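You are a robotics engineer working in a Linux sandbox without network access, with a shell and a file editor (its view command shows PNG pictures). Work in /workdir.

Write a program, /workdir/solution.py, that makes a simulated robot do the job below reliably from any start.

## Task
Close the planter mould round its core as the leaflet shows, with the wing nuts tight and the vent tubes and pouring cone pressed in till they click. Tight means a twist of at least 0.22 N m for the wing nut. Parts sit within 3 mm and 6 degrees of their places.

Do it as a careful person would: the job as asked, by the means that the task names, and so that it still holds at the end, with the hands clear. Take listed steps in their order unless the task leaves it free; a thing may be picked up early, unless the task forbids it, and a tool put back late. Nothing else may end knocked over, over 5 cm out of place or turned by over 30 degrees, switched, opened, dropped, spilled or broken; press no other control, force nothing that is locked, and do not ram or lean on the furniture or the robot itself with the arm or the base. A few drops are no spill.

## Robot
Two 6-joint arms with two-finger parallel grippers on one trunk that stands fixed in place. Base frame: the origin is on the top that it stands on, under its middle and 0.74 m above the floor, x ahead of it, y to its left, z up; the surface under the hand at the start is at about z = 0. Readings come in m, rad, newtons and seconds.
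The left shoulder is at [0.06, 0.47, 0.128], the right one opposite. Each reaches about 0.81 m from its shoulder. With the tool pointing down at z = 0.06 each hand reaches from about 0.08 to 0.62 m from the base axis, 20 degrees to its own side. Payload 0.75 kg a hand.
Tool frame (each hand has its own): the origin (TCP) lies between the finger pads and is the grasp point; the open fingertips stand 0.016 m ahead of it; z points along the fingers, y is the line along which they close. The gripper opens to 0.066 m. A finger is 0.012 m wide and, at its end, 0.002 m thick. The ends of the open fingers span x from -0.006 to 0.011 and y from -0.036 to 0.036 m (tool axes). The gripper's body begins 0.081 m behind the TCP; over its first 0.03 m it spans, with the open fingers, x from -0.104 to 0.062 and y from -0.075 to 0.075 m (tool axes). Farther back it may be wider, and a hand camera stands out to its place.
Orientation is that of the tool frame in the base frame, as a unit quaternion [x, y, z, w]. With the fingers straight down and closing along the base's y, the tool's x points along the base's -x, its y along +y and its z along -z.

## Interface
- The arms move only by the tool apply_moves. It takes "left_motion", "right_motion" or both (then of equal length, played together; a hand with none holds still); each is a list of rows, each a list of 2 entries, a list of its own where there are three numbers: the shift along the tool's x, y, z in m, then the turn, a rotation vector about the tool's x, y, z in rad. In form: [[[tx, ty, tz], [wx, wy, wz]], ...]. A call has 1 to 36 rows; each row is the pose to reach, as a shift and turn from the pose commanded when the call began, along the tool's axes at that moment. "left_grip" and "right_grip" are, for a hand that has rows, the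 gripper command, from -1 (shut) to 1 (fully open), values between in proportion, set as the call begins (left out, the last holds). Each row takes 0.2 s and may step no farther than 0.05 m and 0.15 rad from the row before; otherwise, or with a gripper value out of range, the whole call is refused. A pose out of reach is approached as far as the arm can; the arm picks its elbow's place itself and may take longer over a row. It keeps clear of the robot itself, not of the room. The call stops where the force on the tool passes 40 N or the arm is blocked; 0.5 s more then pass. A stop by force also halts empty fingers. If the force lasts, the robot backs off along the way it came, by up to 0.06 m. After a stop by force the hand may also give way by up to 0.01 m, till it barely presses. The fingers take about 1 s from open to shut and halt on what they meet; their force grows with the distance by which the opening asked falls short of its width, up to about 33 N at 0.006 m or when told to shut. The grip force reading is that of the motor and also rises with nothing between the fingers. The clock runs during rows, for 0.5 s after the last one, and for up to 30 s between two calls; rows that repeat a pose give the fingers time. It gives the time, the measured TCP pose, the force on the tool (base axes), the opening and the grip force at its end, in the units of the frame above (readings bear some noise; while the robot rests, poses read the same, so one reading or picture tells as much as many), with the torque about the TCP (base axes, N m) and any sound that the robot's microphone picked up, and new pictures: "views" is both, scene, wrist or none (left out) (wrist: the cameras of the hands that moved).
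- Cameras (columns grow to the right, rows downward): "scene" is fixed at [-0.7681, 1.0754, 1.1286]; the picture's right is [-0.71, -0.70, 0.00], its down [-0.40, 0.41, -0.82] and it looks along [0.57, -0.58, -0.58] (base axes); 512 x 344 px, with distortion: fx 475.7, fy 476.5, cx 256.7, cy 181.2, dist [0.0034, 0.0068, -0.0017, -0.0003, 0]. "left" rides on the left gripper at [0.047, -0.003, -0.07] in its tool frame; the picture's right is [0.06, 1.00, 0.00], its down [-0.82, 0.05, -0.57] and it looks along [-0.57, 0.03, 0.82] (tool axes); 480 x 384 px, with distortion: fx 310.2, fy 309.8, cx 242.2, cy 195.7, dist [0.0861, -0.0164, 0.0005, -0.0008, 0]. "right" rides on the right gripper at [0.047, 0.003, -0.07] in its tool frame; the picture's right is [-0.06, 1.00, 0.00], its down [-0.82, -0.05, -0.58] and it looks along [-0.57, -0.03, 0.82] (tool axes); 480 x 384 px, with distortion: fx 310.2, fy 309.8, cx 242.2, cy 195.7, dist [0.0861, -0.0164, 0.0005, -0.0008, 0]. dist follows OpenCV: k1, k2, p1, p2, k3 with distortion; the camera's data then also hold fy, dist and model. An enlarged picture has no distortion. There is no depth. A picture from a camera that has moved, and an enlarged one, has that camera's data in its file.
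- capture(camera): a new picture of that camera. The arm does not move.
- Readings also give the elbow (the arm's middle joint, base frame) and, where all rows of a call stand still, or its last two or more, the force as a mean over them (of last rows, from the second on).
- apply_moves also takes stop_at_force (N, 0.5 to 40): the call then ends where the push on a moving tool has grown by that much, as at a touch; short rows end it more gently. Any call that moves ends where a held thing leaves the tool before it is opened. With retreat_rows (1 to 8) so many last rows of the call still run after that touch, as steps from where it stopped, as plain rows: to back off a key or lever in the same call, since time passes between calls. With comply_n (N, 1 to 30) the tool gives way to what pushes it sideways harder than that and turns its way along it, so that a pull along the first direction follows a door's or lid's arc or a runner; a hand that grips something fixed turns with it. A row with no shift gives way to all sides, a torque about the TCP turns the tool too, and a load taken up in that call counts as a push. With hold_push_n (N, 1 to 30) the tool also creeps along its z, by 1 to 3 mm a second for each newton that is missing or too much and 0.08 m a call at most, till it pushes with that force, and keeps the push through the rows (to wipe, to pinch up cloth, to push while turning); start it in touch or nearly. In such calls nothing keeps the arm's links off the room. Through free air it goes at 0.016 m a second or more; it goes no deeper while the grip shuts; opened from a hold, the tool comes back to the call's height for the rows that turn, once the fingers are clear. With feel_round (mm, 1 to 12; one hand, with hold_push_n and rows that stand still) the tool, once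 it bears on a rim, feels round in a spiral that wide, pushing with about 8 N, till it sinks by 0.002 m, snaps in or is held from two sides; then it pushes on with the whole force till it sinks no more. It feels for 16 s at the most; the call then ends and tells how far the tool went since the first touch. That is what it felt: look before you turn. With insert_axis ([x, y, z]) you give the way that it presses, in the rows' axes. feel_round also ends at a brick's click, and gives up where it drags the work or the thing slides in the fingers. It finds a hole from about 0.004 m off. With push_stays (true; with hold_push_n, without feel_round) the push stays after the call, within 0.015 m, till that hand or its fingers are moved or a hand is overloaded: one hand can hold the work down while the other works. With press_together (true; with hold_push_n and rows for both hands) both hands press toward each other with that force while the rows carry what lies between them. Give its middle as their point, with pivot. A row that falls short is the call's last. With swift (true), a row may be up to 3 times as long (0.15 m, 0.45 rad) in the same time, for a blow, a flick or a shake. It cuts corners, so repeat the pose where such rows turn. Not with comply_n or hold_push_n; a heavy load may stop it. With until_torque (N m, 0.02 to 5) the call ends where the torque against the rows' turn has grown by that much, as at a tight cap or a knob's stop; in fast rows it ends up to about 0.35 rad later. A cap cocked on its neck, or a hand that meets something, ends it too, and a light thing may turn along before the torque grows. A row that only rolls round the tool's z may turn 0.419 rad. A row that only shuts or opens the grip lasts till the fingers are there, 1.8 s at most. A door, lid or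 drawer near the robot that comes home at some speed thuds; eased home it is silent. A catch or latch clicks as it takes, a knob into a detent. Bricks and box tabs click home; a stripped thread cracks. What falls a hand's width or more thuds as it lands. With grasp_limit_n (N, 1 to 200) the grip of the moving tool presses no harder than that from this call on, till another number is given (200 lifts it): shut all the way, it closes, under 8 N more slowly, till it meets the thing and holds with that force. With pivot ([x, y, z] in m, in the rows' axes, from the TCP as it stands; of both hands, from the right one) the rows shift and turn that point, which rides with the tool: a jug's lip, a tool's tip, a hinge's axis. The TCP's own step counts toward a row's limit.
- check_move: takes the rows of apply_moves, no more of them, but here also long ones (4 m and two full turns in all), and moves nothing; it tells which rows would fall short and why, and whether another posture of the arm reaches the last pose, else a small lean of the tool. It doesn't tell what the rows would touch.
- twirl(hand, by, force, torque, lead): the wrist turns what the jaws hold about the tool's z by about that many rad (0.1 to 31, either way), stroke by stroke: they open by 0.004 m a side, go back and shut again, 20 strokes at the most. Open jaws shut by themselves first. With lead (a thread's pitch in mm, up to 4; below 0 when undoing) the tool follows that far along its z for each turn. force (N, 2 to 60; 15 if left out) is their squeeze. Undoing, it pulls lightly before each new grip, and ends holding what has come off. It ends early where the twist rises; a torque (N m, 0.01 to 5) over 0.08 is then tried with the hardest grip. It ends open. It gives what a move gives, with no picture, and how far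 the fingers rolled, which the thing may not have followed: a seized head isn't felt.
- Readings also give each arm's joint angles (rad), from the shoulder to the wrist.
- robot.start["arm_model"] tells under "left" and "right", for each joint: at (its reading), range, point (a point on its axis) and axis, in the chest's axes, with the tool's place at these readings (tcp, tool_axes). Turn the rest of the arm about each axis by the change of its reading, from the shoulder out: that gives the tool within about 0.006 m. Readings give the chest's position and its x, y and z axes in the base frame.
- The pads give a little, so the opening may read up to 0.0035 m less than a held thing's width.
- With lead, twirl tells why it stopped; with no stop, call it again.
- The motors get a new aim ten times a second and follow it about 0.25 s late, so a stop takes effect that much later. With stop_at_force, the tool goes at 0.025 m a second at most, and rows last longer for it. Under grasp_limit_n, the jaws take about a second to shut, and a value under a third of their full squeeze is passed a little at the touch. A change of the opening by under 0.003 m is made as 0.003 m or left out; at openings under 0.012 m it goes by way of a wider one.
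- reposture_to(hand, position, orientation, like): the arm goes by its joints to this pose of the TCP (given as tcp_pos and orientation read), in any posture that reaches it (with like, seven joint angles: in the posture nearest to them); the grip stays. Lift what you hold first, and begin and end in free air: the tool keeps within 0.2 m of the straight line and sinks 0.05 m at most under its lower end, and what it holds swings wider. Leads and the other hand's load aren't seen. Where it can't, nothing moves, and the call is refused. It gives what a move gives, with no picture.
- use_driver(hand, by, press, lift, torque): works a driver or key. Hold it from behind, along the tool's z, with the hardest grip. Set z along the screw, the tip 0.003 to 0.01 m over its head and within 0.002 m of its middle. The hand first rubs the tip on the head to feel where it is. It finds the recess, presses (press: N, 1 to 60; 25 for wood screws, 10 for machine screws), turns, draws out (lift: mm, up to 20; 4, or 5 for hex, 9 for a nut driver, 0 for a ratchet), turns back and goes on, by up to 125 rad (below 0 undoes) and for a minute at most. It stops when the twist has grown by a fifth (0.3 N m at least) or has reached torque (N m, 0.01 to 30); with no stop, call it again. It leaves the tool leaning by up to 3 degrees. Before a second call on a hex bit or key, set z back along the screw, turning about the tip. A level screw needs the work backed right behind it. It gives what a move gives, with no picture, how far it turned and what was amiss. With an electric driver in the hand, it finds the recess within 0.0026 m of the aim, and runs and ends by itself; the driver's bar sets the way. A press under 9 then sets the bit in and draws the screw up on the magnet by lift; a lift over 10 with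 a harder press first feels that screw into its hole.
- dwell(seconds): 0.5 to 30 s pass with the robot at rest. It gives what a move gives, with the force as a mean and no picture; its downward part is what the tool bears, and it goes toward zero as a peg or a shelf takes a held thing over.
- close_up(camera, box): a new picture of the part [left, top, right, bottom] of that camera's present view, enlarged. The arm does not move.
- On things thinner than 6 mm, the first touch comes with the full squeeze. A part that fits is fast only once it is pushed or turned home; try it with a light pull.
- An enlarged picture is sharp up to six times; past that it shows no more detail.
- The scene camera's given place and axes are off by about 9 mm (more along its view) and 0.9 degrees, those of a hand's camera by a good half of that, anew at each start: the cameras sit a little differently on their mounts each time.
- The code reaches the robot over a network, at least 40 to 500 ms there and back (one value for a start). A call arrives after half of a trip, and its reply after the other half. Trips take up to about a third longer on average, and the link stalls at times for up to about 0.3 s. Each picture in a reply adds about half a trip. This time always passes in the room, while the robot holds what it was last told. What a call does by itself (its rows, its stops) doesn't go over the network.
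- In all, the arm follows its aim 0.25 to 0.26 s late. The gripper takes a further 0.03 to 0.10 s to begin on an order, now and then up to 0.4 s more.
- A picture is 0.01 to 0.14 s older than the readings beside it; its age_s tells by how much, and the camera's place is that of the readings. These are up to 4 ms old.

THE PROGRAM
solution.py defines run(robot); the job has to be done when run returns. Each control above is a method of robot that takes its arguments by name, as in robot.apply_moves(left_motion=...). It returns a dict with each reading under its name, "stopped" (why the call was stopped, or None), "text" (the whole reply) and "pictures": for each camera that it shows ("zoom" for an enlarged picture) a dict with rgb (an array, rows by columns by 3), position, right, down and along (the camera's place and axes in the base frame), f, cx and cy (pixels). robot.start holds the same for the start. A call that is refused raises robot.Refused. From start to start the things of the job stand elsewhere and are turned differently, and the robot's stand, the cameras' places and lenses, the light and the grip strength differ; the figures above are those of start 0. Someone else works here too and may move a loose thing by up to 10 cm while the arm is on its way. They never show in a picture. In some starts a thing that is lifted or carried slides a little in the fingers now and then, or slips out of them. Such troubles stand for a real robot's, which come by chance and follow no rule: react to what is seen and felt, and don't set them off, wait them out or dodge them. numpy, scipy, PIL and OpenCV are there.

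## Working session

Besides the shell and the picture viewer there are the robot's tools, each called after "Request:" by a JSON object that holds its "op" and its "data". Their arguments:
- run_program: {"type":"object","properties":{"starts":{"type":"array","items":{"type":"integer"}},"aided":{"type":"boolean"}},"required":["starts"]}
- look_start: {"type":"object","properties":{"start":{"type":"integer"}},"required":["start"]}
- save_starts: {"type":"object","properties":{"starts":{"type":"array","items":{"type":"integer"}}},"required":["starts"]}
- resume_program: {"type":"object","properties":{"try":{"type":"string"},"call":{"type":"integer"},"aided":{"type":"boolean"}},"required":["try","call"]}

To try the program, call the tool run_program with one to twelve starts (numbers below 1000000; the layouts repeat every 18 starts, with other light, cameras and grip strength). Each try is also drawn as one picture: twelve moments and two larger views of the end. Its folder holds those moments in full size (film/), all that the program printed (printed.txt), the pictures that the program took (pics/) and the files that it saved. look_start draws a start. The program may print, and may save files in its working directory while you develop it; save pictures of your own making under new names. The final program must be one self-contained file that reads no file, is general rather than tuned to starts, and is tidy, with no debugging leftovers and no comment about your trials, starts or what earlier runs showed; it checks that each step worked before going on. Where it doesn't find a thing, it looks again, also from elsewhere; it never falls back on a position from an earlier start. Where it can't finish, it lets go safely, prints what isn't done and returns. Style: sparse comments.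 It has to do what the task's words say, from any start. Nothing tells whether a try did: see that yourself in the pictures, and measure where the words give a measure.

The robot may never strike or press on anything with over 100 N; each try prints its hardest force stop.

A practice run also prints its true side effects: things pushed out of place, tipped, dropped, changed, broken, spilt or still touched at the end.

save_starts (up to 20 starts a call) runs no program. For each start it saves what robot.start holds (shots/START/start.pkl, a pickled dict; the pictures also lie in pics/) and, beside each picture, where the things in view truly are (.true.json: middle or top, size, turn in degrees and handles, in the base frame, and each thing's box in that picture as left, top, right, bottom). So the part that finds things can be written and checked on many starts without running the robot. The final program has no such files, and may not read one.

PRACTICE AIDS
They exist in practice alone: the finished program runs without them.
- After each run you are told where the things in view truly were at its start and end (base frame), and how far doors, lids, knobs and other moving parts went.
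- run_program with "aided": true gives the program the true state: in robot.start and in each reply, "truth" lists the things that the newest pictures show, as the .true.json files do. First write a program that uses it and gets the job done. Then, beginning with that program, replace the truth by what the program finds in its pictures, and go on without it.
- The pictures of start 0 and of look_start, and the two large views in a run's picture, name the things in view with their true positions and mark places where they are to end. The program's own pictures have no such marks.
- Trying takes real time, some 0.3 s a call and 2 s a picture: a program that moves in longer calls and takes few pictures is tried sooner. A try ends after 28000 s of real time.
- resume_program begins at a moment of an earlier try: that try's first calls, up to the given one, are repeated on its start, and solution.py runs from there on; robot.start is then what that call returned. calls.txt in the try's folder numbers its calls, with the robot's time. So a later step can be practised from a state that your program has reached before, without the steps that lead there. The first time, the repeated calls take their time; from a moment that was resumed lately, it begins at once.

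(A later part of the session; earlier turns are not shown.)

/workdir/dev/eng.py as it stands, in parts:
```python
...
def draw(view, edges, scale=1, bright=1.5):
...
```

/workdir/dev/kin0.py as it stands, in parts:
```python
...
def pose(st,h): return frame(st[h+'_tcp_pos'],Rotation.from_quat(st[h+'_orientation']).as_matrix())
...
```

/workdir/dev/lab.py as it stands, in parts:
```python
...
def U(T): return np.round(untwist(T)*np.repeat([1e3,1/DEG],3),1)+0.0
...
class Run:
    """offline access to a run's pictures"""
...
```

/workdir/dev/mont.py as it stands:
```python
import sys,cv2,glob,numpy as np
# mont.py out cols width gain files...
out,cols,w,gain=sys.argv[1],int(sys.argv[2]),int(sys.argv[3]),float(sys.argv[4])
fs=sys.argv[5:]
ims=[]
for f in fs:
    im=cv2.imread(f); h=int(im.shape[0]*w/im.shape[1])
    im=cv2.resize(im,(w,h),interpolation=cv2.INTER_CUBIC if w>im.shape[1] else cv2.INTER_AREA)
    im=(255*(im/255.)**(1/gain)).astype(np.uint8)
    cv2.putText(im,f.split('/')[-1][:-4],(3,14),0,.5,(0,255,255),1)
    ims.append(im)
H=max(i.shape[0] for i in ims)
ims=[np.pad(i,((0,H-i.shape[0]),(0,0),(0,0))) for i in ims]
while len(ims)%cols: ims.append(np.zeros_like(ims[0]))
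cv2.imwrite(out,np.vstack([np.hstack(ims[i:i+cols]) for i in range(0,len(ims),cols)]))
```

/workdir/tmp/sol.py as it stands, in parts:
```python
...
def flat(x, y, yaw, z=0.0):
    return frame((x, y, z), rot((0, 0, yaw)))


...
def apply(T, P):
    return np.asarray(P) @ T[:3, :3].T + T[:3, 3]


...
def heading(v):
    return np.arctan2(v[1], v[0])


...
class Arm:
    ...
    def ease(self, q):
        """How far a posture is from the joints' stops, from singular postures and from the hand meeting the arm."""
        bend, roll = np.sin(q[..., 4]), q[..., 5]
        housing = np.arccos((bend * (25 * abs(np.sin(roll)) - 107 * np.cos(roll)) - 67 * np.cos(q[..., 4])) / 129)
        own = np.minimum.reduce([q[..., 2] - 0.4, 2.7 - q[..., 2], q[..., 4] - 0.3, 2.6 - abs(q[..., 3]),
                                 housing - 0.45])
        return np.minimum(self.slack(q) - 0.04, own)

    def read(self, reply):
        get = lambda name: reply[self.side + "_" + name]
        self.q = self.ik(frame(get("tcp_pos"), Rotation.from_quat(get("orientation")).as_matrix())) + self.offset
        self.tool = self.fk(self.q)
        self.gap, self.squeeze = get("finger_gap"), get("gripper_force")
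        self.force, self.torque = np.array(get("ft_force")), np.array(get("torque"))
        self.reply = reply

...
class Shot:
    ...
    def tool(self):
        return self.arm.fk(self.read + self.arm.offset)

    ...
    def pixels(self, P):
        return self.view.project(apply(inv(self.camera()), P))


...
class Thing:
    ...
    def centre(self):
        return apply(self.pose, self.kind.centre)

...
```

View /workdir/tmp/m2.jpg

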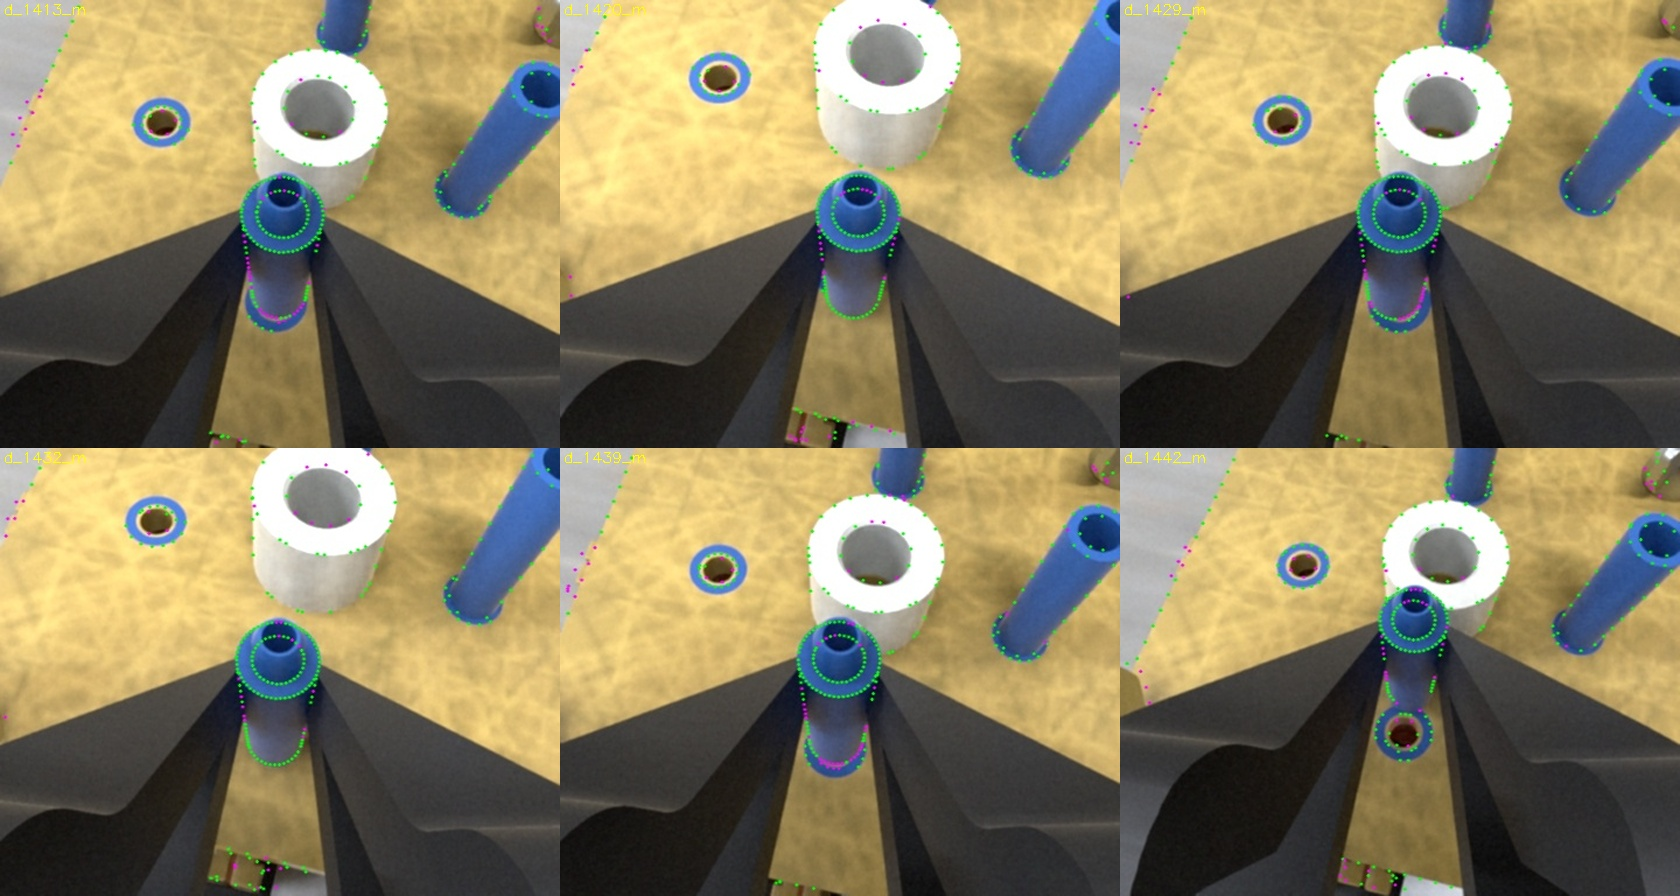

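```bash
cd /workdir; cat > dev/t_c40.py <<'E'
from lab import *
r=Run('044_start40',18); job=r.job
cone=[t for t in job.things if t.kind is CONE][0]
around=job.around(cone)
c=cone.centre(); axes=flat(*c[:2],heading(cone.pose[:,2]),c[2])
good=Fit(CONE.mesh,cone.pose,[r.shot(855)],axes,(8,8,4,8,2,15),8*MM,around,120).pose
ims=[]
for n in (769,777):
    shot=r.shot(n)
    for spread,err in (((.01,.01,.01,.01,.01,.01),1),((3,3,3,3,3,3),2)):
        f=Fit(CONE.mesh,good,[shot],axes,spread,err*MM,around,220)
        print('%.2f %s'%(f.support,U(inv(axes)@f.pose@inv(good)@axes)))
        im=draw(shot.view,f.edges); uv=shot.pixels(apply(good,CONE.centre)); print(im.shape,shot.view.size,uv)
        k=im.shape[1]/shot.view.size[0]; u,v=(uv*k).astype(int); h=int(im.shape[1]*(0.15 if n==769 else 0.3))
        ims.append(cv2.resize(im[max(0,v-h):max(0,v-h)+2*h,max(0,u-h):max(0,u-h)+2*h],(600,600)))
ims.append(cv2.resize(cv2.imread('/workdir/runs/044_start32/d_1400_l.jpg'),(1200,960))[:600])
cv2.imwrite('/workdir/tmp/m.jpg',np.vstack([np.hstack(ims[:2]),np.hstack(ims[2:4]),ims[4]]))
E
cd dev; timeout 200 python t_c40.py; cat ../src/b_vision.py
```

```text
0.35 [0. 0. 0. 0. 0. 0.]
(384, 480, 3) [480 384] [252.9606  48.5313]
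0.35 [ 0.1 -0.2 -0.3 -0.1 -1.4  0.1]
(384, 480, 3) [480 384] [252.9606  48.5313]
0.33 [0. 0. 0. 0. 0. 0.]
(384, 480, 3) [480 384] [236.6181 114.0327]
0.42 [ 0.4 -0.3  0.7  0.2  0.8  0.3]
(384, 480, 3) [480 384] [236.6181 114.0327]
# ---------------------------------------------------------------- pictures

def ramp(x, lo, hi):
    return np.clip((x - lo) / (hi - lo), 0, 1)


def band(x, a, b, c, d):
    return np.minimum(ramp(x, a, b), 1 - ramp(x, c, d))


def likeness(rgb):
    """How well each pixel (0..1, table grey at 0.4) agrees with each colour class."""
    hsv = cv2.cvtColor(rgb.reshape(-1, 1, 3).astype(np.float32), cv2.COLOR_RGB2HSV)
    h, s, v = hsv.reshape(rgb.shape).transpose(rgb.ndim - 1, *range(rgb.ndim - 1))
    h = wrap(h - 120, 360) + 120
    lit = ramp(v, 0.04, 0.1)
    out = np.zeros((11,) + h.shape, np.float32)
    out[ANY] = 1
    out[STEEL] = 1 - ramp(s, 0.3, 0.7) * 0.7
    out[ORANGE] = band(h, -25, -5, 26, 33) * ramp(s, 0.18, 0.4) * lit
    out[YELLOW] = band(h, 29, 37, 58, 75) * ramp(s, 0.17, 0.33) * lit
    out[GREEN] = band(h, 80, 105, 165, 185) * ramp(s, 0.15, 0.35) * ramp(v, 0.02, 0.06)
    out[BLUE] = band(h, 190, 203, 235, 255) * ramp(s, 0.2, 0.38) * lit
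    out[BLACK] = (1 - ramp(v, 0.24, 0.48)) * (1 - ramp(s * v, 0.06, 0.12))
    out[WHITE] = ramp(v, 0.2, 0.42) * (1 - ramp(s, 0.25, 0.4))
    out[WOOD] = band(h, 16, 23, 35, 42) * band(s, 0.25, 0.38, 0.7, 0.82) * lit
    out[HOLE] = 1 - 0.7 * ramp(s * v, 0.15, 0.35)
    out[LINER] = np.maximum(out[ORANGE], 0.4 * out[YELLOW])
    return out


def table_gain(rgb):
    """Factors for the colour channels that bring the grey table to 0.4."""
    a = rgb.reshape(-1, 3)[::5].astype(float)
    grey = a[(np.ptp(a, axis=1) < 0.25 * a.max(1)) & (a.max(1) > 45)]
    return 0.4 / np.median(grey if len(grey) else a + 1, 0)


class View:
    """An undistorted picture with its pinhole data."""

    def __init__(self, pic, gain):
        self.rgb = cv2.GaussianBlur(pic["rgb"].astype(np.float32) * np.float32(gain), (0, 0), 0.7)
        self.f, self.c = pic["f"], np.array([pic["cx"], pic["cy"]]) - 0.5
        self.size = np.array(self.rgb.shape[1::-1])

    def project(self, P):
        return self.c + self.f * P[..., :2] / np.maximum(P[..., 2:], 1e-3)

    def rays(self, uv):
        d = (np.asarray(uv, float) - self.c) / self.f
        return np.concatenate([d, np.ones_like(d[..., :1])], -1)

    def inside(self, uv, margin=0):
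        return ((uv >= margin) & (uv <= self.size - 1 - margin)).all(-1)

    def sample(self, uv):
        grid = uv.reshape(len(uv), -1, 2).astype(np.float32)
        out = cv2.remap(self.rgb, grid, None, cv2.INTER_LINEAR, borderMode=cv2.BORDER_REPLICATE)
        return out.reshape(uv.shape[:-1] + (3,))


class Stage:
    """Meshes placed in a camera's frame, for ray casting."""

    def __init__(self, placed):
        tri, colour = [], []
        for mesh, T in placed:
            t = apply(T, mesh.V)[mesh.F]
            keep = (((mesh.N @ T[:3, :3].T) * t[:, 0]).sum(1) < 0) & (t[:, :, 2].min(1) > 0.004)
            tri.append(t[keep])
            colour.append(mesh.C[keep])
        tri = np.concatenate(tri)
        self.colour = np.concatenate(colour)
        self.w = 1 / tri[:, :, 2]
        self.xy = tri[:, :, :2] * self.w[:, :, None]
        self.lo, self.hi = self.xy.min(1).astype(np.float32), self.xy.max(1).astype(np.float32)

    def cast(self, xy):
        """Depth and colour of the nearest face along each ray (x, y, 1)."""
        near = np.nonzero(((self.hi >= xy.min(0)) & (self.lo <= xy.max(0))).all(1))[0]
        lo, hi = self.lo[near], self.hi[near]
        x, y = xy.astype(np.float32).T[:, :, None]
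        i, k = np.nonzero((x >= lo[:, 0]) & (x <= hi[:, 0]) & (y >= lo[:, 1]) & (y <= hi[:, 1]))
        k = near[k]
        d = self.xy[k] - xy[i, None]
        b = d[:, [1, 2, 0], 0] * d[:, [2, 0, 1], 1] - d[:, [1, 2, 0], 1] * d[:, [2, 0, 1], 0]
        hit = (b <= 0).all(1) & (b.sum(1) < 0)
        i, k, b = i[hit], k[hit], b[hit]
        w = (b * self.w[k]).sum(1) / b.sum(1)
        order = np.argsort(w)
        depth, colour = np.full(len(xy), np.inf), np.full(len(xy), ANY)
        depth[i[order]], colour[i[order]] = 1 / w[order], self.colour[k[order]]
        return depth, colour


class Edges:
    """Points on a mesh's visible edges and the picture's edges near each of them."""

    def __init__(self, view, mesh, T, stage, reach, count=260):
        self.view = view
        V = apply(T, mesh.V)
        facing = ((mesh.N @ T[:3, :3].T) * V[mesh.F[:, 0]]).sum(1) < 0
        i, j, a, b = mesh.E.T
        use = (facing[a] != facing[b]) | (mesh.crease & facing[a])
        use = np.nonzero(use & (mesh.W > 0) & (np.maximum(V[i, 2], V[j, 2]) > 0.02))[0]
        length = norm(view.project(V[i[use]]) - view.project(V[j[use]]), axis=1)
        ends = np.r_[0, np.cumsum(np.minimum(length, 1500))]
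        at = np.arange(1.0, ends[-1], max(4.0, ends[-1] / (8 * count)))
        k = np.searchsorted(ends, at, "right") - 1
        edge, t = use[k], (at - ends[k]) / (ends[k + 1] - ends[k])
        A, B = V[i[edge]], V[j[edge]]
        P = A + t[:, None] * (B - A)
        uv = view.project(P)
        along = unit(view.project(P + 1e-4 * unit(B - A)) - uv)
        normal = along[:, ::-1] * [1, -1]
        ok = np.nonzero(view.inside(uv, 4) & (P[:, 2] > 0.02))[0]
        sides = np.zeros((2, len(P)), int)
        if len(ok):
            rays = np.concatenate([view.rays(uv[ok] + s * normal[ok]) for s in (-1.5, 1.5, 0)])
            depth, colour = (x.reshape(3, -1) for x in stage.cast(rays[:, :2]))
            sides[:, ok] = colour[:2]
            ok = ok[depth[2] > P[ok, 2] - 4e-4]
        ok = ok[np.unique(np.linspace(0, len(ok) - 1, min(count, len(ok))).astype(int))]
        self.edge, self.t, self.sides = edge[ok], t[ok], sides[:, ok]
        self.P, self.uv, self.normal = apply(inv(T), P[ok]), uv[ok], normal[ok]
        self.weight = mesh.W[self.edge]
        self.offsets = self.scores = np.zeros((0, 5))
        if len(ok):
            self.search(along[ok], int(reach))

    def search(self, along, reach):
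        s = np.arange(-reach - 4, reach + 5)
        across = self.uv[:, None] + s[:, None] * self.normal[:, None]
        line = self.view.sample(across[:, None] + np.arange(-2, 3)[:, None, None] * along[:, None, None])
        line = line.mean(1)
        tone = np.sqrt(line + 0.01)
        g = norm(tone[:, 2:] - tone[:, :-2], axis=2)
        before, peak, after = g[:, 2:-4], g[:, 3:-3], g[:, 4:-2]
        like, rows = likeness(line), np.arange(len(line))
        a, b = self.sides
        # The glossy tubes mirror the lid along their outline.
        fit_a, fit_b = (np.where(((own == BLUE) & (other == YELLOW))[:, None], 1 - like[YELLOW], like[own, rows])
                        for own, other in ((a, b), (b, a)))
        agree = fit_a[:, 1:-7] * fit_b[:, 7:-1]
        for colour, other, stray in ((a, b, fit_a[:, 7:-1]), (b, a, fit_b[:, 1:-7])):
            marked = np.isin(colour, (ORANGE, YELLOW, GREEN, BLUE)) & np.isin(other, (ANY, STEEL, BLACK))
            marked |= (colour == BLACK) & (other == ANY)
            agree = agree * (1 - 0.85 * stray * marked[:, None])
        score = peak ** 2 / (peak ** 2 + 0.03 ** 2) * (0.03 + agree) * (peak >= before) * (peak > after)
        score *= self.view.inside(across[:, 4:-4], 2)
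        best = np.argsort(-score, 1)[:, :5]
        lo, mid, hi = (np.take_along_axis(x, best, 1) for x in (before, peak, after))
        self.offsets = best - reach + np.clip(0.5 * (hi - lo) / (2 * mid - lo - hi + 1e-9), -0.5, 0.5)
        self.scores = np.take_along_axis(score, best, 1)

    def match(self, P, sigma):
        """For points P in the camera's frame: pixels to go along the normal, and the strength of the edge there."""
        gone = ((self.view.project(P) - self.uv) * self.normal).sum(1)
        d = self.offsets - gone[:, None]
        p = self.scores * np.exp(-0.5 * (d / sigma) ** 2)
        total = p.sum(1)
        return (p * d).sum(1) / (total + 1e-12), total

    def equations(self, T, sigma):
        """Normal equations for a small motion (shift, turn) of the mesh in its own frame."""
        P = apply(T, self.P)
        d, strength = self.match(P, sigma)
        self.sure, self.strength = strength / (strength + 0.12), np.minimum(strength, 1)
        n = np.c_[self.normal, -(self.normal * P[:, :2]).sum(1) / P[:, 2]] * (self.view.f / P[:, 2:])
        n = n @ T[:3, :3]
        J = np.c_[n, np.cross(self.P, n)]
        w = self.sure * self.weight / (4 + sigma ** 2 + (0.5 * MM * self.view.f / P[:, 2]) ** 2)
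        return J.T @ (J * w[:, None]), J.T @ (d * w)
```

View /workdir/tmp/m.jpg

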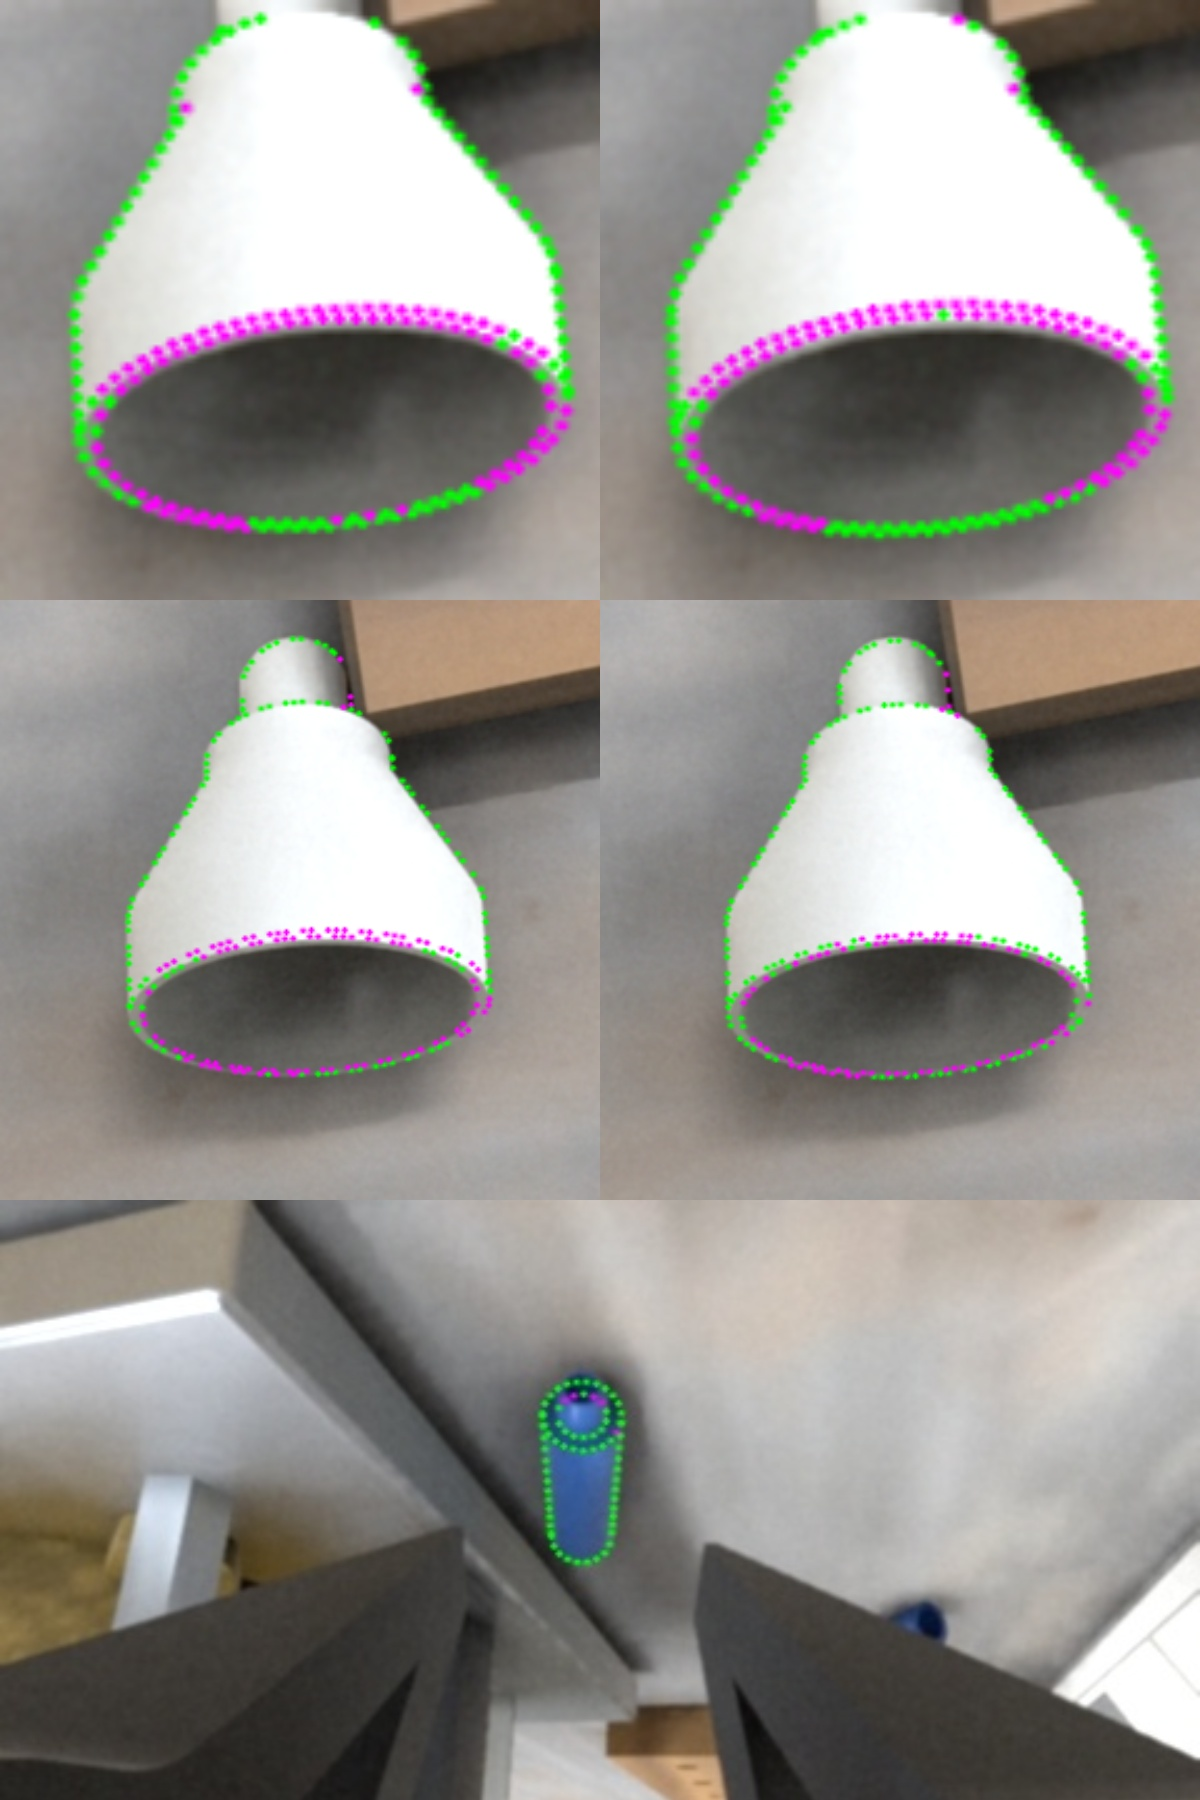

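```bash
cd /workdir; awk '/== step 15 vent/{f=1} f' runs/044_start45/o.txt | grep -v -E "stroke|twist" | cut -c1-330 | head -70
```

```text
== step 15 vent tube call 658 t=1429
  plans [0.9 1.4 inf] [97, 103, 67]
  take vent tube right [ 0.38 -0.296 0.033] 1.0 [ 0.17 -0.2 -0.97] 0.2
  locate ['0.02/31', '0.55/33', '0.54/33'] [ 6.8 6.4 0. 0. 0. -0.4]
  at [ 0.8 0.5 -0.6 0. 0.2 0.4]
  gap 0.0116 32.7
  held 0.34/86 [ 0.4 -0.1 0.9 0.4 1.5 0.1] 0.48/83 [-5.8 -0.5 9.4 -1.2 13.6 -0.4]
  mould 0.53/78 [ 0.2 0. 0.7 0.1 0.1 -0.1]
  off [-4.1 -4.1 -0.7] [-6.5 11.8 -0.5]
  TROUBLE the vent tube sits too crookedly in the fingers
    truth []
   [672 apply_moves] stopped in row 21 (right hand): the arm was blocked; the commanded pose is now the measured one stops so far: 1 | stopped in row 21 (right hand): the arm was blocked; the commanded pose is now the measured one
  trouble in recover the right arm was stopped on its way
   [673 reposture_to]  stops so far: 1
   [674 apply_moves] stopped in row 17 (right hand): the arm was blocked; the commanded pose is now the measured one stops so far: 2 | stopped in row 17 (right hand): the arm was blocked; the commanded pose is now the measured one
  trouble in recover the right arm was stopped on its way
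GAVE UP the vent tube sits too crookedly in the fingers
   [675 reposture_to]  stops so far: 2
   [676 apply_moves]  right hand out of reach, approached as far as the arm can: row 3 (row 3: joint 3, 5 at its end (1 is at the shoulder); short by 0.025 m and 0.087 rad) | stops so far: 2
   [677 reposture_to]  stops so far: 2
   [678 apply_moves]  right hand out of reach, approached as far as the arm can: row 2 (row 2: joint 3, 5 at its end (1 is at the shoulder); short by 0.039 m and 0.14 rad) | stops so far: 2
   [679 reposture_to]  stops so far: 2
   [680 apply_moves]  right hand out of reach, approached as far as the arm can: row 2 (row 2: joint 3, 5 at its end (1 is at the shoulder); short by 0.007 m and 0.105 rad) | stops so far: 2
  trouble in recover the right arm was stopped on its way
   [681 reposture_to]  stops so far: 2
   [682 apply_moves]  right hand out of reach, approached as far as the arm can: row 2 (row 2: joint 3, 5 at its end (1 is at the shoulder); short by 0.008 m and 0.105 rad) | stops so far: 2
   [683 reposture_to]  stops so far: 2
   [684 apply_moves]  right hand out of reach, approached as far as the arm can: row 2 (row 2: joint 5 at its end (1 is at the shoulder); short by 0.013 m and 0.14 rad) | stops so far: 2
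   [685 reposture_to]  stops so far: 2
   [686 apply_moves] stopped in row 19 (right hand): the arm was blocked; the commanded pose is now the measured one stops so far: 3 | stopped in row 19 (right hand): the arm was blocked; the commanded pose is now the measured one
  trouble in recover the right arm was stopped on its way
   [687 apply_moves]  stops so far: 3
   [688 apply_moves]  right hand out of reach, approached as far as the arm can: row 1 (row 1: joint 3, 5 at its end (1 is at the shoulder); short by 0.005 m and 0.017 rad) | stops so far: 3
   [689 reposture_to]  stops so far: 3
  go right [-0.25 -0.5 1.9 0. 1.5 0. ] gap 4 2
   [690 apply_moves] stopped in row 32 (right hand): the arm was blocked; the commanded pose is now the measured one stops so far: 4 | stopped in row 32 (right hand): the arm was blocked; the commanded pose is now the measured one
LEFT [('vent tube', 3), ('pouring cone', 1)]
calls 690 sim 1497 wall 1695 in calls 1574 cpu 62
```

```bash
cd /workdir; for s in 18; do awk '/== step 14 vent/{n++} n==1' runs/044_start$s/o.txt | cut -c1-200 | head -50; done; echo; awk '/== step 15 vent/{n++} n==2||n==3' runs/044_start28/o.txt | cut -c1-200 | head -70
```

```text
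== step 14 vent tube call 628 t=1322
  plans [1. 1.4 2.8 inf] [86, 68, 50, 3]
  take vent tube right [ 0.402 -0.417 0.006] 0.0 [-0. -0.97 -0.26] 0
  locate ['0.86/72', '0.85/72', '0.85/72'] [ 0.4 -0.7 -0.1 -0.8 0.6 -0.1]
  at [ 0.6 1. -0.7 -0.7 0.3 0.2]
  gap 0.0114 32.6
  held 0.64/109 [-0.6 -0.4 -0.9 0.3 0. 0. ] 0.59/100 [-0.9 -0.2 2.6 0.2 -5.1 0.4]
  mould 0.59/182 [-1.3 0.7 -0.3 0.1 -0.1 0.5]
  off [-4.7 1.8 -7.6] [1.4 0.1 1.3]
  held 0.62/108 [-0.6 -0.4 -0.8 0.2 0.4 -0.1] 0.46/113 [ 2.3 -0.5 -3.6 1.2 -9.9 1.4]
  mould 0.63/183 [-0.4 0.4 0.2 0.1 -0.1 0.2]
  off [ 0.5 -0.3 1.2] [-0.7 -0. -0.4]
  height [1.7 0.7 3.1] [ 0.1 -1.5 6.1]
   [650 apply_moves]  the right tool went since the first touch: [-0.0013, -0.0006, -0.0012]
  height [ 0.4 0.3 -5.2] [-6.7 -6.4 10. ]
  held 0.57/101 [ 0.5 -0.3 -0.3 0.1 -2. -0.2] 0.58/110 [ 1.7 -0.3 -2.4 0.8 -5.2 -0.1]
  mould 0.65/182 [-0.5 0.2 0. 0.2 0. 0.3]
  seen in [-0.7 -0.6 -4.2]
  gone 4.9 False
  height [ 6.1 -1.1 4.4] [0.9 0.6 8.1]
  mould 0.48/68 [ 0.4 -1.7 0.2 0. 0.1 -0.2]
  examine 0.16/82 [-1.4 0.3 -0.4 -3.2 -7.6 -5.4] 0.03/99 [-0.3 0.5 2.5 0.7 -1.6 0.2] 0.16/82 [-1.4 0.3 -0.4 -3.2 -7.6 -5.4]
  mould 0.64/158 [ 1.1 -0.2 0.8 0.2 0.2 -0.2]
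  examine 0.78/114 [-4.6 4.9 11. 0.4 0.2 16. ] 0.26/104 [ 0.1 0.8 0.8 -2.8 -2.8 -5. ] 0.78/114 [-4.6 4.9 11. 0.4 0.2 16. ]
  TROUBLE a vent tube did not sit right
    truth []

== step 15 vent tube call 621 t=1250
  found vent tube 0.75 (0.22,-0.11)
  plans [0.4 inf inf] [99, 64, 2]
  take vent tube left [ 0.216 -0.112 0.006] 0.0 [-0. -0.97 -0.26] 0
  locate ['0.84/80', '0.84/80', '0.84/80'] [-2.6 -0.2 0.1 0.6 -0.7 0. ]
  at [-1. -0.2 -0.2 -0.7 -0.5 0.2]
  gap 0.0115 28.3
  held 0.71/122 [ 1.2 0. -0.6 -0.1 0.5 -0.2] 0.75/124 [ 1.4 -0.1 -1.4 -0.3 0.9 -0.1]
  mould 0.74/166 [-1. 1.3 -0.9 0.1 -0.1 0. ]
  off [ 0.5 2.9 -12.9] [0.1 0.1 0.5]
  held 0.61/126 [ 1.2 0. -0.8 0. 0.4 -0.1] 0.64/127 [ 1.6 -0.1 -1.6 -0.3 0.8 0. ]
  mould 0.76/174 [-0.7 1. -0.5 0. -0.2 -0.1]
  off [ 0.5 -0.3 0.9] [ 0.2 0.3 -0.1]
  height [-1.3 -2.5 3.8] [0.3 1.9 5.6]
   [651 apply_moves]  the left tool went since the first touch: [-0.0013, -0.0015, -0.0004]
  height [-2.5 -4.7 -3.7] [2.3 6. 7. ]
  held 0.65/123 [ 2.7 0.1 -0.7 0.1 -3.8 0.3] 0.72/130 [ 3.3 0. -1.7 0.2 -5.1 0.6]
  mould 0.77/164 [-0.6 0.5 -0.7 0. -0.1 0. ]
  seen in [-4.9 3. -2.8]
  gone 3.4 False
  height [-5.6 -8.3 5.6] [-0.7 8.3 5.7]
  mould 0.69/134 [ 0.2 -0.9 0.5 0.1 0.2 -0.1]
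  examine 0.15/107 [ 2. 0.3 1.4 -10. -10.4 3.9] 0.05/98 [ 0.1 0.2 1.8 -1.9 1. -0.2] 0.15/107 [ 2. 0.3 1.4 -10. -10.4 3.9]
  mould 0.63/263 [ 0.8 -0.1 0.4 -0.1 0. 0. ]
  examine 0.61/106 [-9.2 4.6 7.8 -3. -0.7 0.6] 0.05/100 [ 0.2 -0.1 2.6 -0.6 -1.9 0. ] 0.61/106 [-9.2 4.6 7.8 -3. -0.7 0.6]
  TROUBLE a vent tube did not sit right
    truth []
== step 15 vent tube call 661 t=1342
  plans [ 0. inf inf] [133, 64, 2]
  take vent tube left [0.25 0.086 0.142] 1.0 [ 0. -0. -1.] 0
  mould 0.58/129 [ 1.3 0. 0.4 0. -0.1 -0.4]
  examine 0.67/107 [-0.6 2. 1.2 2.6 0.6 -0.5] 0.67/107 [-0.6 2. 1.2 2.6 0.6 -0.5] 0.43/105 [-0.3 1.4 -8.2 6.7 1.9 0.8]
  at [-1. -0.1 1. -0.2 0.1 -0.1]
  gap 0.0115 27.6
  held 0.66/104 [ 0.2 0. -0.4 0.1 0.2 0. ] 0.65/104 [ 0.4 -0.1 -0.8 0.1 0. -0.2]
  mould 0.65/144 [ 0.6 0.2 0.5 -0.1 0. 0.1]
  off [ 0.7 0.3 -14.2] [ 0.4 -0. -0. ]
  held 0.63/103 [ 0.2 -0.1 -0.4 -0.1 0.2 0. ] 0.62/104 [ 0.4 -0.1 -0.7 -0.1 0.1 -0.2]
  mould 0.65/107 [ 0.4 0.1 0.6 -0.1 0. 0. ]
  off [0.5 0. 1.4] [-0.3 -0.4 -0.1]
  height [ 0. -0.2 -1.1] [-0.4 -2.8 7.2]
   [673 apply_moves] stopped in row 2 (left hand): it sank and bears again, or is held from two sides; the commanded pose is now the measured one the left tool went since the first touch: [0.0013, 0.0
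  height [ 1.3 0.2 -9.4] [ 1.9 -3.8 3.4]
  held 0.67/96 [-0.2 -0.1 -0.7 -0.3 3.2 0. ] 0.68/96 [-0.2 -0.1 -0.8 -0.5 3.6 -0.1]
  mould 0.56/115 [ 0.4 0.3 0.8 -0.1 -0.2 -0.2]
  seen in [-0.6 0.4 -8.9]
  gone 9.4 True
  height [1.7 0.5 0. ] [ 1.9 -3.8 3.4]
  mould 0.75/95 [0. 0.2 0.7 0. 0. 0.1]
  examine 0.55/104 [-0.3 0.5 3.1 -0.2 0.1 0.1] 0.55/104 [-0.3 0.5 3.1 -0.2 0.1 0.1] 0.40/88 [-2.5 4.2 -3.3 7.6 4.3 -0.8]
== step 16 vent tube call 677 t=1365
  plans [inf inf] [64, 2]
  relay (np.float64(5.3), 'right', array([ 307.2, -126.2,    6.4,   29.6, -110.4, -110.4]))
  take vent tube right [ 0.515 -0.21 0.006] -0.0 [-0. -1. -0.] inf
  locate ['0.88/75', '0.88/75', '0.88/75'] [-0.6 1.8 -0.7 -1. 0.2 -1.6]
  at [-0.7 -0.1 -0.1 -0.3 -0.3 0.1]
  gap 0.0477 27.8
  held 0.93/164 [-1.1 -0.1 -0.2 0. -0.6 0. ] 0.93/164 [-0.8 -0.2 -0.3 -0.4 -1.8 -0.2]
  plans [0.3 inf] [85, 2]
  take vent tube left [ 0.295 -0.105 0.006] 0.0 [-0. -0.97 -0.26] 0
  locate ['0.08/83', '0.83/82', '0.83/82'] [10.2 5.8 0.3 -0.5 0.6 0. ]
  at [-0.6 -0.4 0.7 0.1 0.1 0. ]
  gap 0.0115 27.3
  held 0.68/121 [ 0.2 0. -0.8 -0.1 0.4 -0.2] 0.73/123 [ 0.5 0. -1.6 -0.1 0.9 -0.3]
  mould 0.75/178 [-0.2 0.9 -0.2 -0.1 -0.1 0.1]
  off [-1.9 0.5 -8.5] [-0. -0.5 -0.6]
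  held 0.64/122 [ 0.3 0. -1. 0. 0.3 -0.2] 0.68/122 [ 0.6 -0.1 -1.7 -0.2 0.7 -0.2]
  mould 0.77/182 [-0.2 0.9 -0.5 0. 0. -0.1]
  off [ 0. -1. 0.8] [ 0.2 -0.1 0. ]
  height [ 0.1 0.3 -0.3] [-0.3 0. 4. ]
```

```bash
cd /workdir; cat > dev/t_45.py <<'E'
from lab import *
r=Run('044_start45',15); job=r.job; arm=job.arms[1]
print(arm.limits, arm.offset)
for n in range(665,691):
    nm,a,o=r.by[n]
    if 'right_tcp_pos' in o:
        arm.read(o); print(n,nm,np.round(arm.q,2),np.round(arm.tool[:3,3],3),np.round(arm.tool[:3,2],2),'ease %.2f'%arm.ease(arm.q),o['right_ft_force'],len(a.get('right_motion',[])),o['right_joint angles'])
    if nm=='reposture_to': print('    like',np.round(a['like'],2))
print(r.by[672][2]['text'])
E
cd dev; timeout 200 python t_45.py; cd ..; python dev/mont.py tmp/m.jpg 2 700 1.0 runs/044_start45/d_066*.jpg runs/044_start45/d_067*.jpg; ls runs/044_start45/film
```

```text
[[-3.0543  3.0543]
 [-1.8151  1.2217]
 [ 0.0349  3.1067]
 [-3.0543  3.0543]
 [-1.8326  2.1991]
 [-3.0543  3.0543]] [-0.0319 -0.0045  0.0153  0.0727  0.0145 -0.1042]
665 apply_moves [ 0.66  0.18  1.96 -0.31  1.02 -1.44] [ 0.381 -0.287  0.059] [ 0.17 -0.2  -0.96] ease 0.72 [0.4, 2.1, 2.8] 4 [0.693, 0.18, 0.0, 1.946, -0.387, 1.004, -1.333]
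666 apply_moves [ 0.66  0.18  1.95 -0.31  1.02 -1.44] [ 0.383 -0.286  0.061] [ 0.17 -0.2  -0.97] ease 0.72 [-8.3, -3.5, 0.7] 3 [0.689, 0.182, 0.0, 1.939, -0.386, 1.007, -1.339]
667 apply_moves [ 0.66  0.18  1.95 -0.31  1.02 -1.44] [ 0.384 -0.286  0.061] [ 0.17 -0.2  -0.97] ease 0.72 [-6.6, -4.4, 0.1] 2 [0.688, 0.183, 0.0, 1.934, -0.384, 1.007, -1.34]
668 apply_moves [ 0.66  0.13  1.9  -0.29  1.12 -1.48] [ 0.384 -0.286  0.092] [ 0.17 -0.2  -0.97] ease 0.80 [1.2, 1.8, -4.7] 4 [0.688, 0.136, 0.0, 1.881, -0.368, 1.108, -1.372]
669 apply_moves [ 1.41  0.69  0.7  -0.19  1.57 -2.37] [0.186 0.086 0.181] [ 0.21  0.15 -0.97] ease 0.30 [3.5, 21.6, 4.9] 19 [1.445, 0.698, 0.0, 0.682, -0.26, 1.552, -2.262]
671 apply_moves [ 1.41  0.8   0.34 -0.19  1.82 -2.41] [0.186 0.081 0.229] [ 0.21  0.15 -0.97] ease -0.06 [-1.1, -11.1, -3.9] 5 [1.443, 0.801, 0.0, 0.323, -0.265, 1.805, -2.304]
672 apply_moves [ 1.34  0.33  0.39 -0.02  2.05 -0.13] [ 0.161 -0.059  0.433] [ 0.1   0.35 -0.93] ease -0.01 [0.1, -4.1, -7.6] 21 [1.37, 0.506, 0.0, 0.026, -0.103, 2.213, -0.047]
673 reposture_to [ 1.34  0.33  0.38 -0.02  2.06 -0.13] [ 0.16  -0.061  0.435] [ 0.1   0.35 -0.93] ease -0.02 [1.1, 5.2, 10.5] 0 [1.37, 0.49, 0.0, 0.044, -0.101, 2.208, -0.047]
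    like [ 1.37  0.32  0.    0.36 -0.09  2.04 -0.03]
674 apply_moves [ 1.28  0.51  0.35 -0.16  1.99  0.21] [ 0.225 -0.017  0.37 ] [ 0.22  0.24 -0.95] ease -0.05 [-0.2, -5.1, -10.8] 17 [1.314, 0.632, 0.0, 0.087, -0.244, 2.093, 0.284]
675 reposture_to [ 1.28  0.52  0.3  -0.16  2.02  0.21] [ 0.224 -0.018  0.372] [ 0.22  0.24 -0.95] ease -0.10 [1.2, 3.3, 5.0] 0 [1.314, 0.616, 0.0, 0.11, -0.243, 2.086, 0.288]
    like [ 1.31  0.49  0.    0.32 -0.23  1.97  0.32]
676 apply_moves [ 1.19  0.57  0.37 -0.13  2.06  0.07] [ 0.258 -0.03   0.329] [ 0.15  0.09 -0.98] ease -0.03 [2.6, 7.5, 10.0] 19 [1.225, 0.728, 0.0, 0.042, -0.22, 2.197, 0.131]
677 reposture_to [ 1.19  0.6   0.31 -0.13  2.09  0.05] [ 0.259 -0.031  0.331] [ 0.16  0.08 -0.98] ease -0.09 [2.5, 3.7, 5.8] 0 [1.225, 0.693, 0.0, 0.112, -0.215, 2.171, 0.131]
    like [ 1.22  0.55  0.    0.35 -0.2   2.05  0.17]
678 apply_moves [ 1.19  0.59  0.34 -0.13  2.08  0.06] [ 0.258 -0.03   0.325] [ 0.15  0.07 -0.99] ease -0.06 [1.4, 7.0, 9.0] 18 [1.225, 0.728, 0.0, 0.061, -0.216, 2.199, 0.129]
679 reposture_to [ 1.19  0.62  0.31 -0.13  2.1   0.05] [ 0.259 -0.028  0.318] [ 0.14  0.05 -0.99] ease -0.09 [0.5, 1.6, -4.3] 0 [1.225, 0.707, 0.0, 0.134, -0.213, 2.169, 0.131]
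    like [ 1.22  0.58  0.    0.32 -0.2   2.07  0.16]
680 apply_moves [ 1.19  0.56  0.37 -0.12  2.07  0.05] [ 0.256 -0.034  0.332] [ 0.15  0.09 -0.99] ease -0.03 [1.1, 7.6, 9.6] 15 [1.223, 0.717, 0.0, 0.052, -0.211, 2.208, 0.115]
681 reposture_to [ 1.19  0.61  0.29 -0.12  2.12  0.03] [ 0.257 -0.033  0.33 ] [ 0.14  0.07 -0.99] ease -0.11 [1.2, 2.0, 1.5] 0 [1.223, 0.688, 0.0, 0.126, -0.206, 2.18, 0.119]
    like [ 1.22  0.55  0.    0.34 -0.19  2.06  0.15]
682 apply_moves [ 1.19  0.56  0.37 -0.11  2.07  0.02] [ 0.256 -0.035  0.336] [ 0.15  0.09 -0.98] ease -0.03 [1.4, 8.2, 10.2] 19 [1.222, 0.714, 0.0, 0.04, -0.206, 2.213, 0.084]
683 reposture_to [ 1.19  0.59  0.31 -0.12  2.11  0.  ] [ 0.256 -0.034  0.332] [ 0.14  0.08 -0.99] ease -0.09 [1.1, 4.0, 0.5] 0 [1.222, 0.698, 0.0, 0.093, -0.202, 2.194, 0.084]
    like [ 1.22  0.54  0.    0.34 -0.19  2.06  0.12]
684 apply_moves [ 1.19  0.61  0.28 -0.12  2.13 -0.01] [ 0.257 -0.035  0.334] [ 0.14  0.08 -0.99] ease -0.12 [-1.7, -1.6, -7.2] 19 [1.222, 0.674, 0.0, 0.138, -0.201, 2.175, 0.084]
685 reposture_to [ 1.19  0.61  0.26 -0.12  2.14 -0.01] [ 0.256 -0.036  0.335] [ 0.14  0.08 -0.99] ease -0.14 [-1.9, -1.2, -2.4] 0 [1.222, 0.663, 0.0, 0.15, -0.201, 2.173, 0.086]
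    like [ 1.22  0.59  0.    0.25 -0.19  2.12  0.1 ]
686 apply_moves [ 1.03  0.94  0.38  0.16  2.06 -2.05] [ 0.305 -0.01   0.138] [-0.25 -0.13 -0.96] ease -0.02 [-1.5, -2.4, -0.1] 19 [1.059, 1.115, 0.0, 0.024, 0.098, 2.215, -1.925]
687 apply_moves [ 1.03  0.94  0.38  0.16  2.06 -2.05] [ 0.305 -0.01   0.138] [-0.25 -0.13 -0.96] ease -0.02 [-1.0, -2.8, -2.0] 2 [1.059, 1.115, 0.0, 0.024, 0.098, 2.215, -1.925]
688 apply_moves [ 1.03  0.94  0.38  0.16  2.06 -2.05] [ 0.305 -0.01   0.138] [-0.25 -0.13 -0.96] ease -0.02 [-2.3, -3.3, -2.5] 6 [1.059, 1.115, 0.0, 0.024, 0.098, 2.215, -1.925]
689 reposture_to [ 1.03  0.94  0.37  0.16  2.07 -2.05] [ 0.305 -0.011  0.143] [-0.24 -0.13 -0.96] ease -0.03 [4.7, 10.5, 7.5] 0 [1.059, 1.096, 0.0, 0.045, 0.094, 2.21, -1.927]
    like [ 1.06  0.92  0.    0.36  0.09  2.05 -1.95]
690 apply_moves [ 0.15  0.57  0.38  0.03  2.06 -0.66] [ 0.535 -0.394  0.328] [ 0.13  0.04 -0.99] ease -0.02 [-3.0, -0.5, -6.1] 32 [0.18, 0.728, 0.0, 0.044, -0.051, 2.208, -0.569]
time_s: 1461.6
left_tcp_pos: [0.3091, 0.541, 0.2786]
left_orientation: [-0.12, 0.984, 0.046, 0.121]
left_ft_force: [0.3, 0.9, 0.8]
left_torque: [-0.12, 0.08, -0.13]
left_finger_gap: 0.0052
left_gripper_force: 0.0
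left_joint angles: [-0.227, -0.482, 0.0, 1.885, -0.066, 1.489, 0.014]
left_elbow: [-0.024, 0.451, 0.421]
right_tcp_pos: [0.1612, -0.0557, 0.4364]
right_orientation: [-0.608, 0.769, 0.095, 0.176]
right_ft_force: [0.1, -4.1, -7.6]
right_torque: [-0.11, 0.09, 0.04]
right_finger_gap: 0.0116
right_gripper_force: 32.7
right_joint angles: [1.37, 0.506, 0.0, 0.026, -0.103, 2.213, -0.047]
right_elbow: [0.0989, -0.277, 0.3621]
right joints allow a turn about the tool's z of: [0.0, 0.0]
chest position: [0.0, -0.0, 0.1282]
chest axes: [[1.0, 0.0, 0.0], [0.0, 1.0, 0.0], [0.0, 0.0, 1.0]]
stops so far: 1
stopped in row 21 (right hand): the arm was blocked; the commanded pose is now the measured one
00_0s.png
01_36s.png
02_93s.png
03_152s.png
04_244s.png
05_337s.png
06_534s.png
07_746s.png
08_927s.png
09_1083s.png
10_1335s.png
11_1497s.png
```

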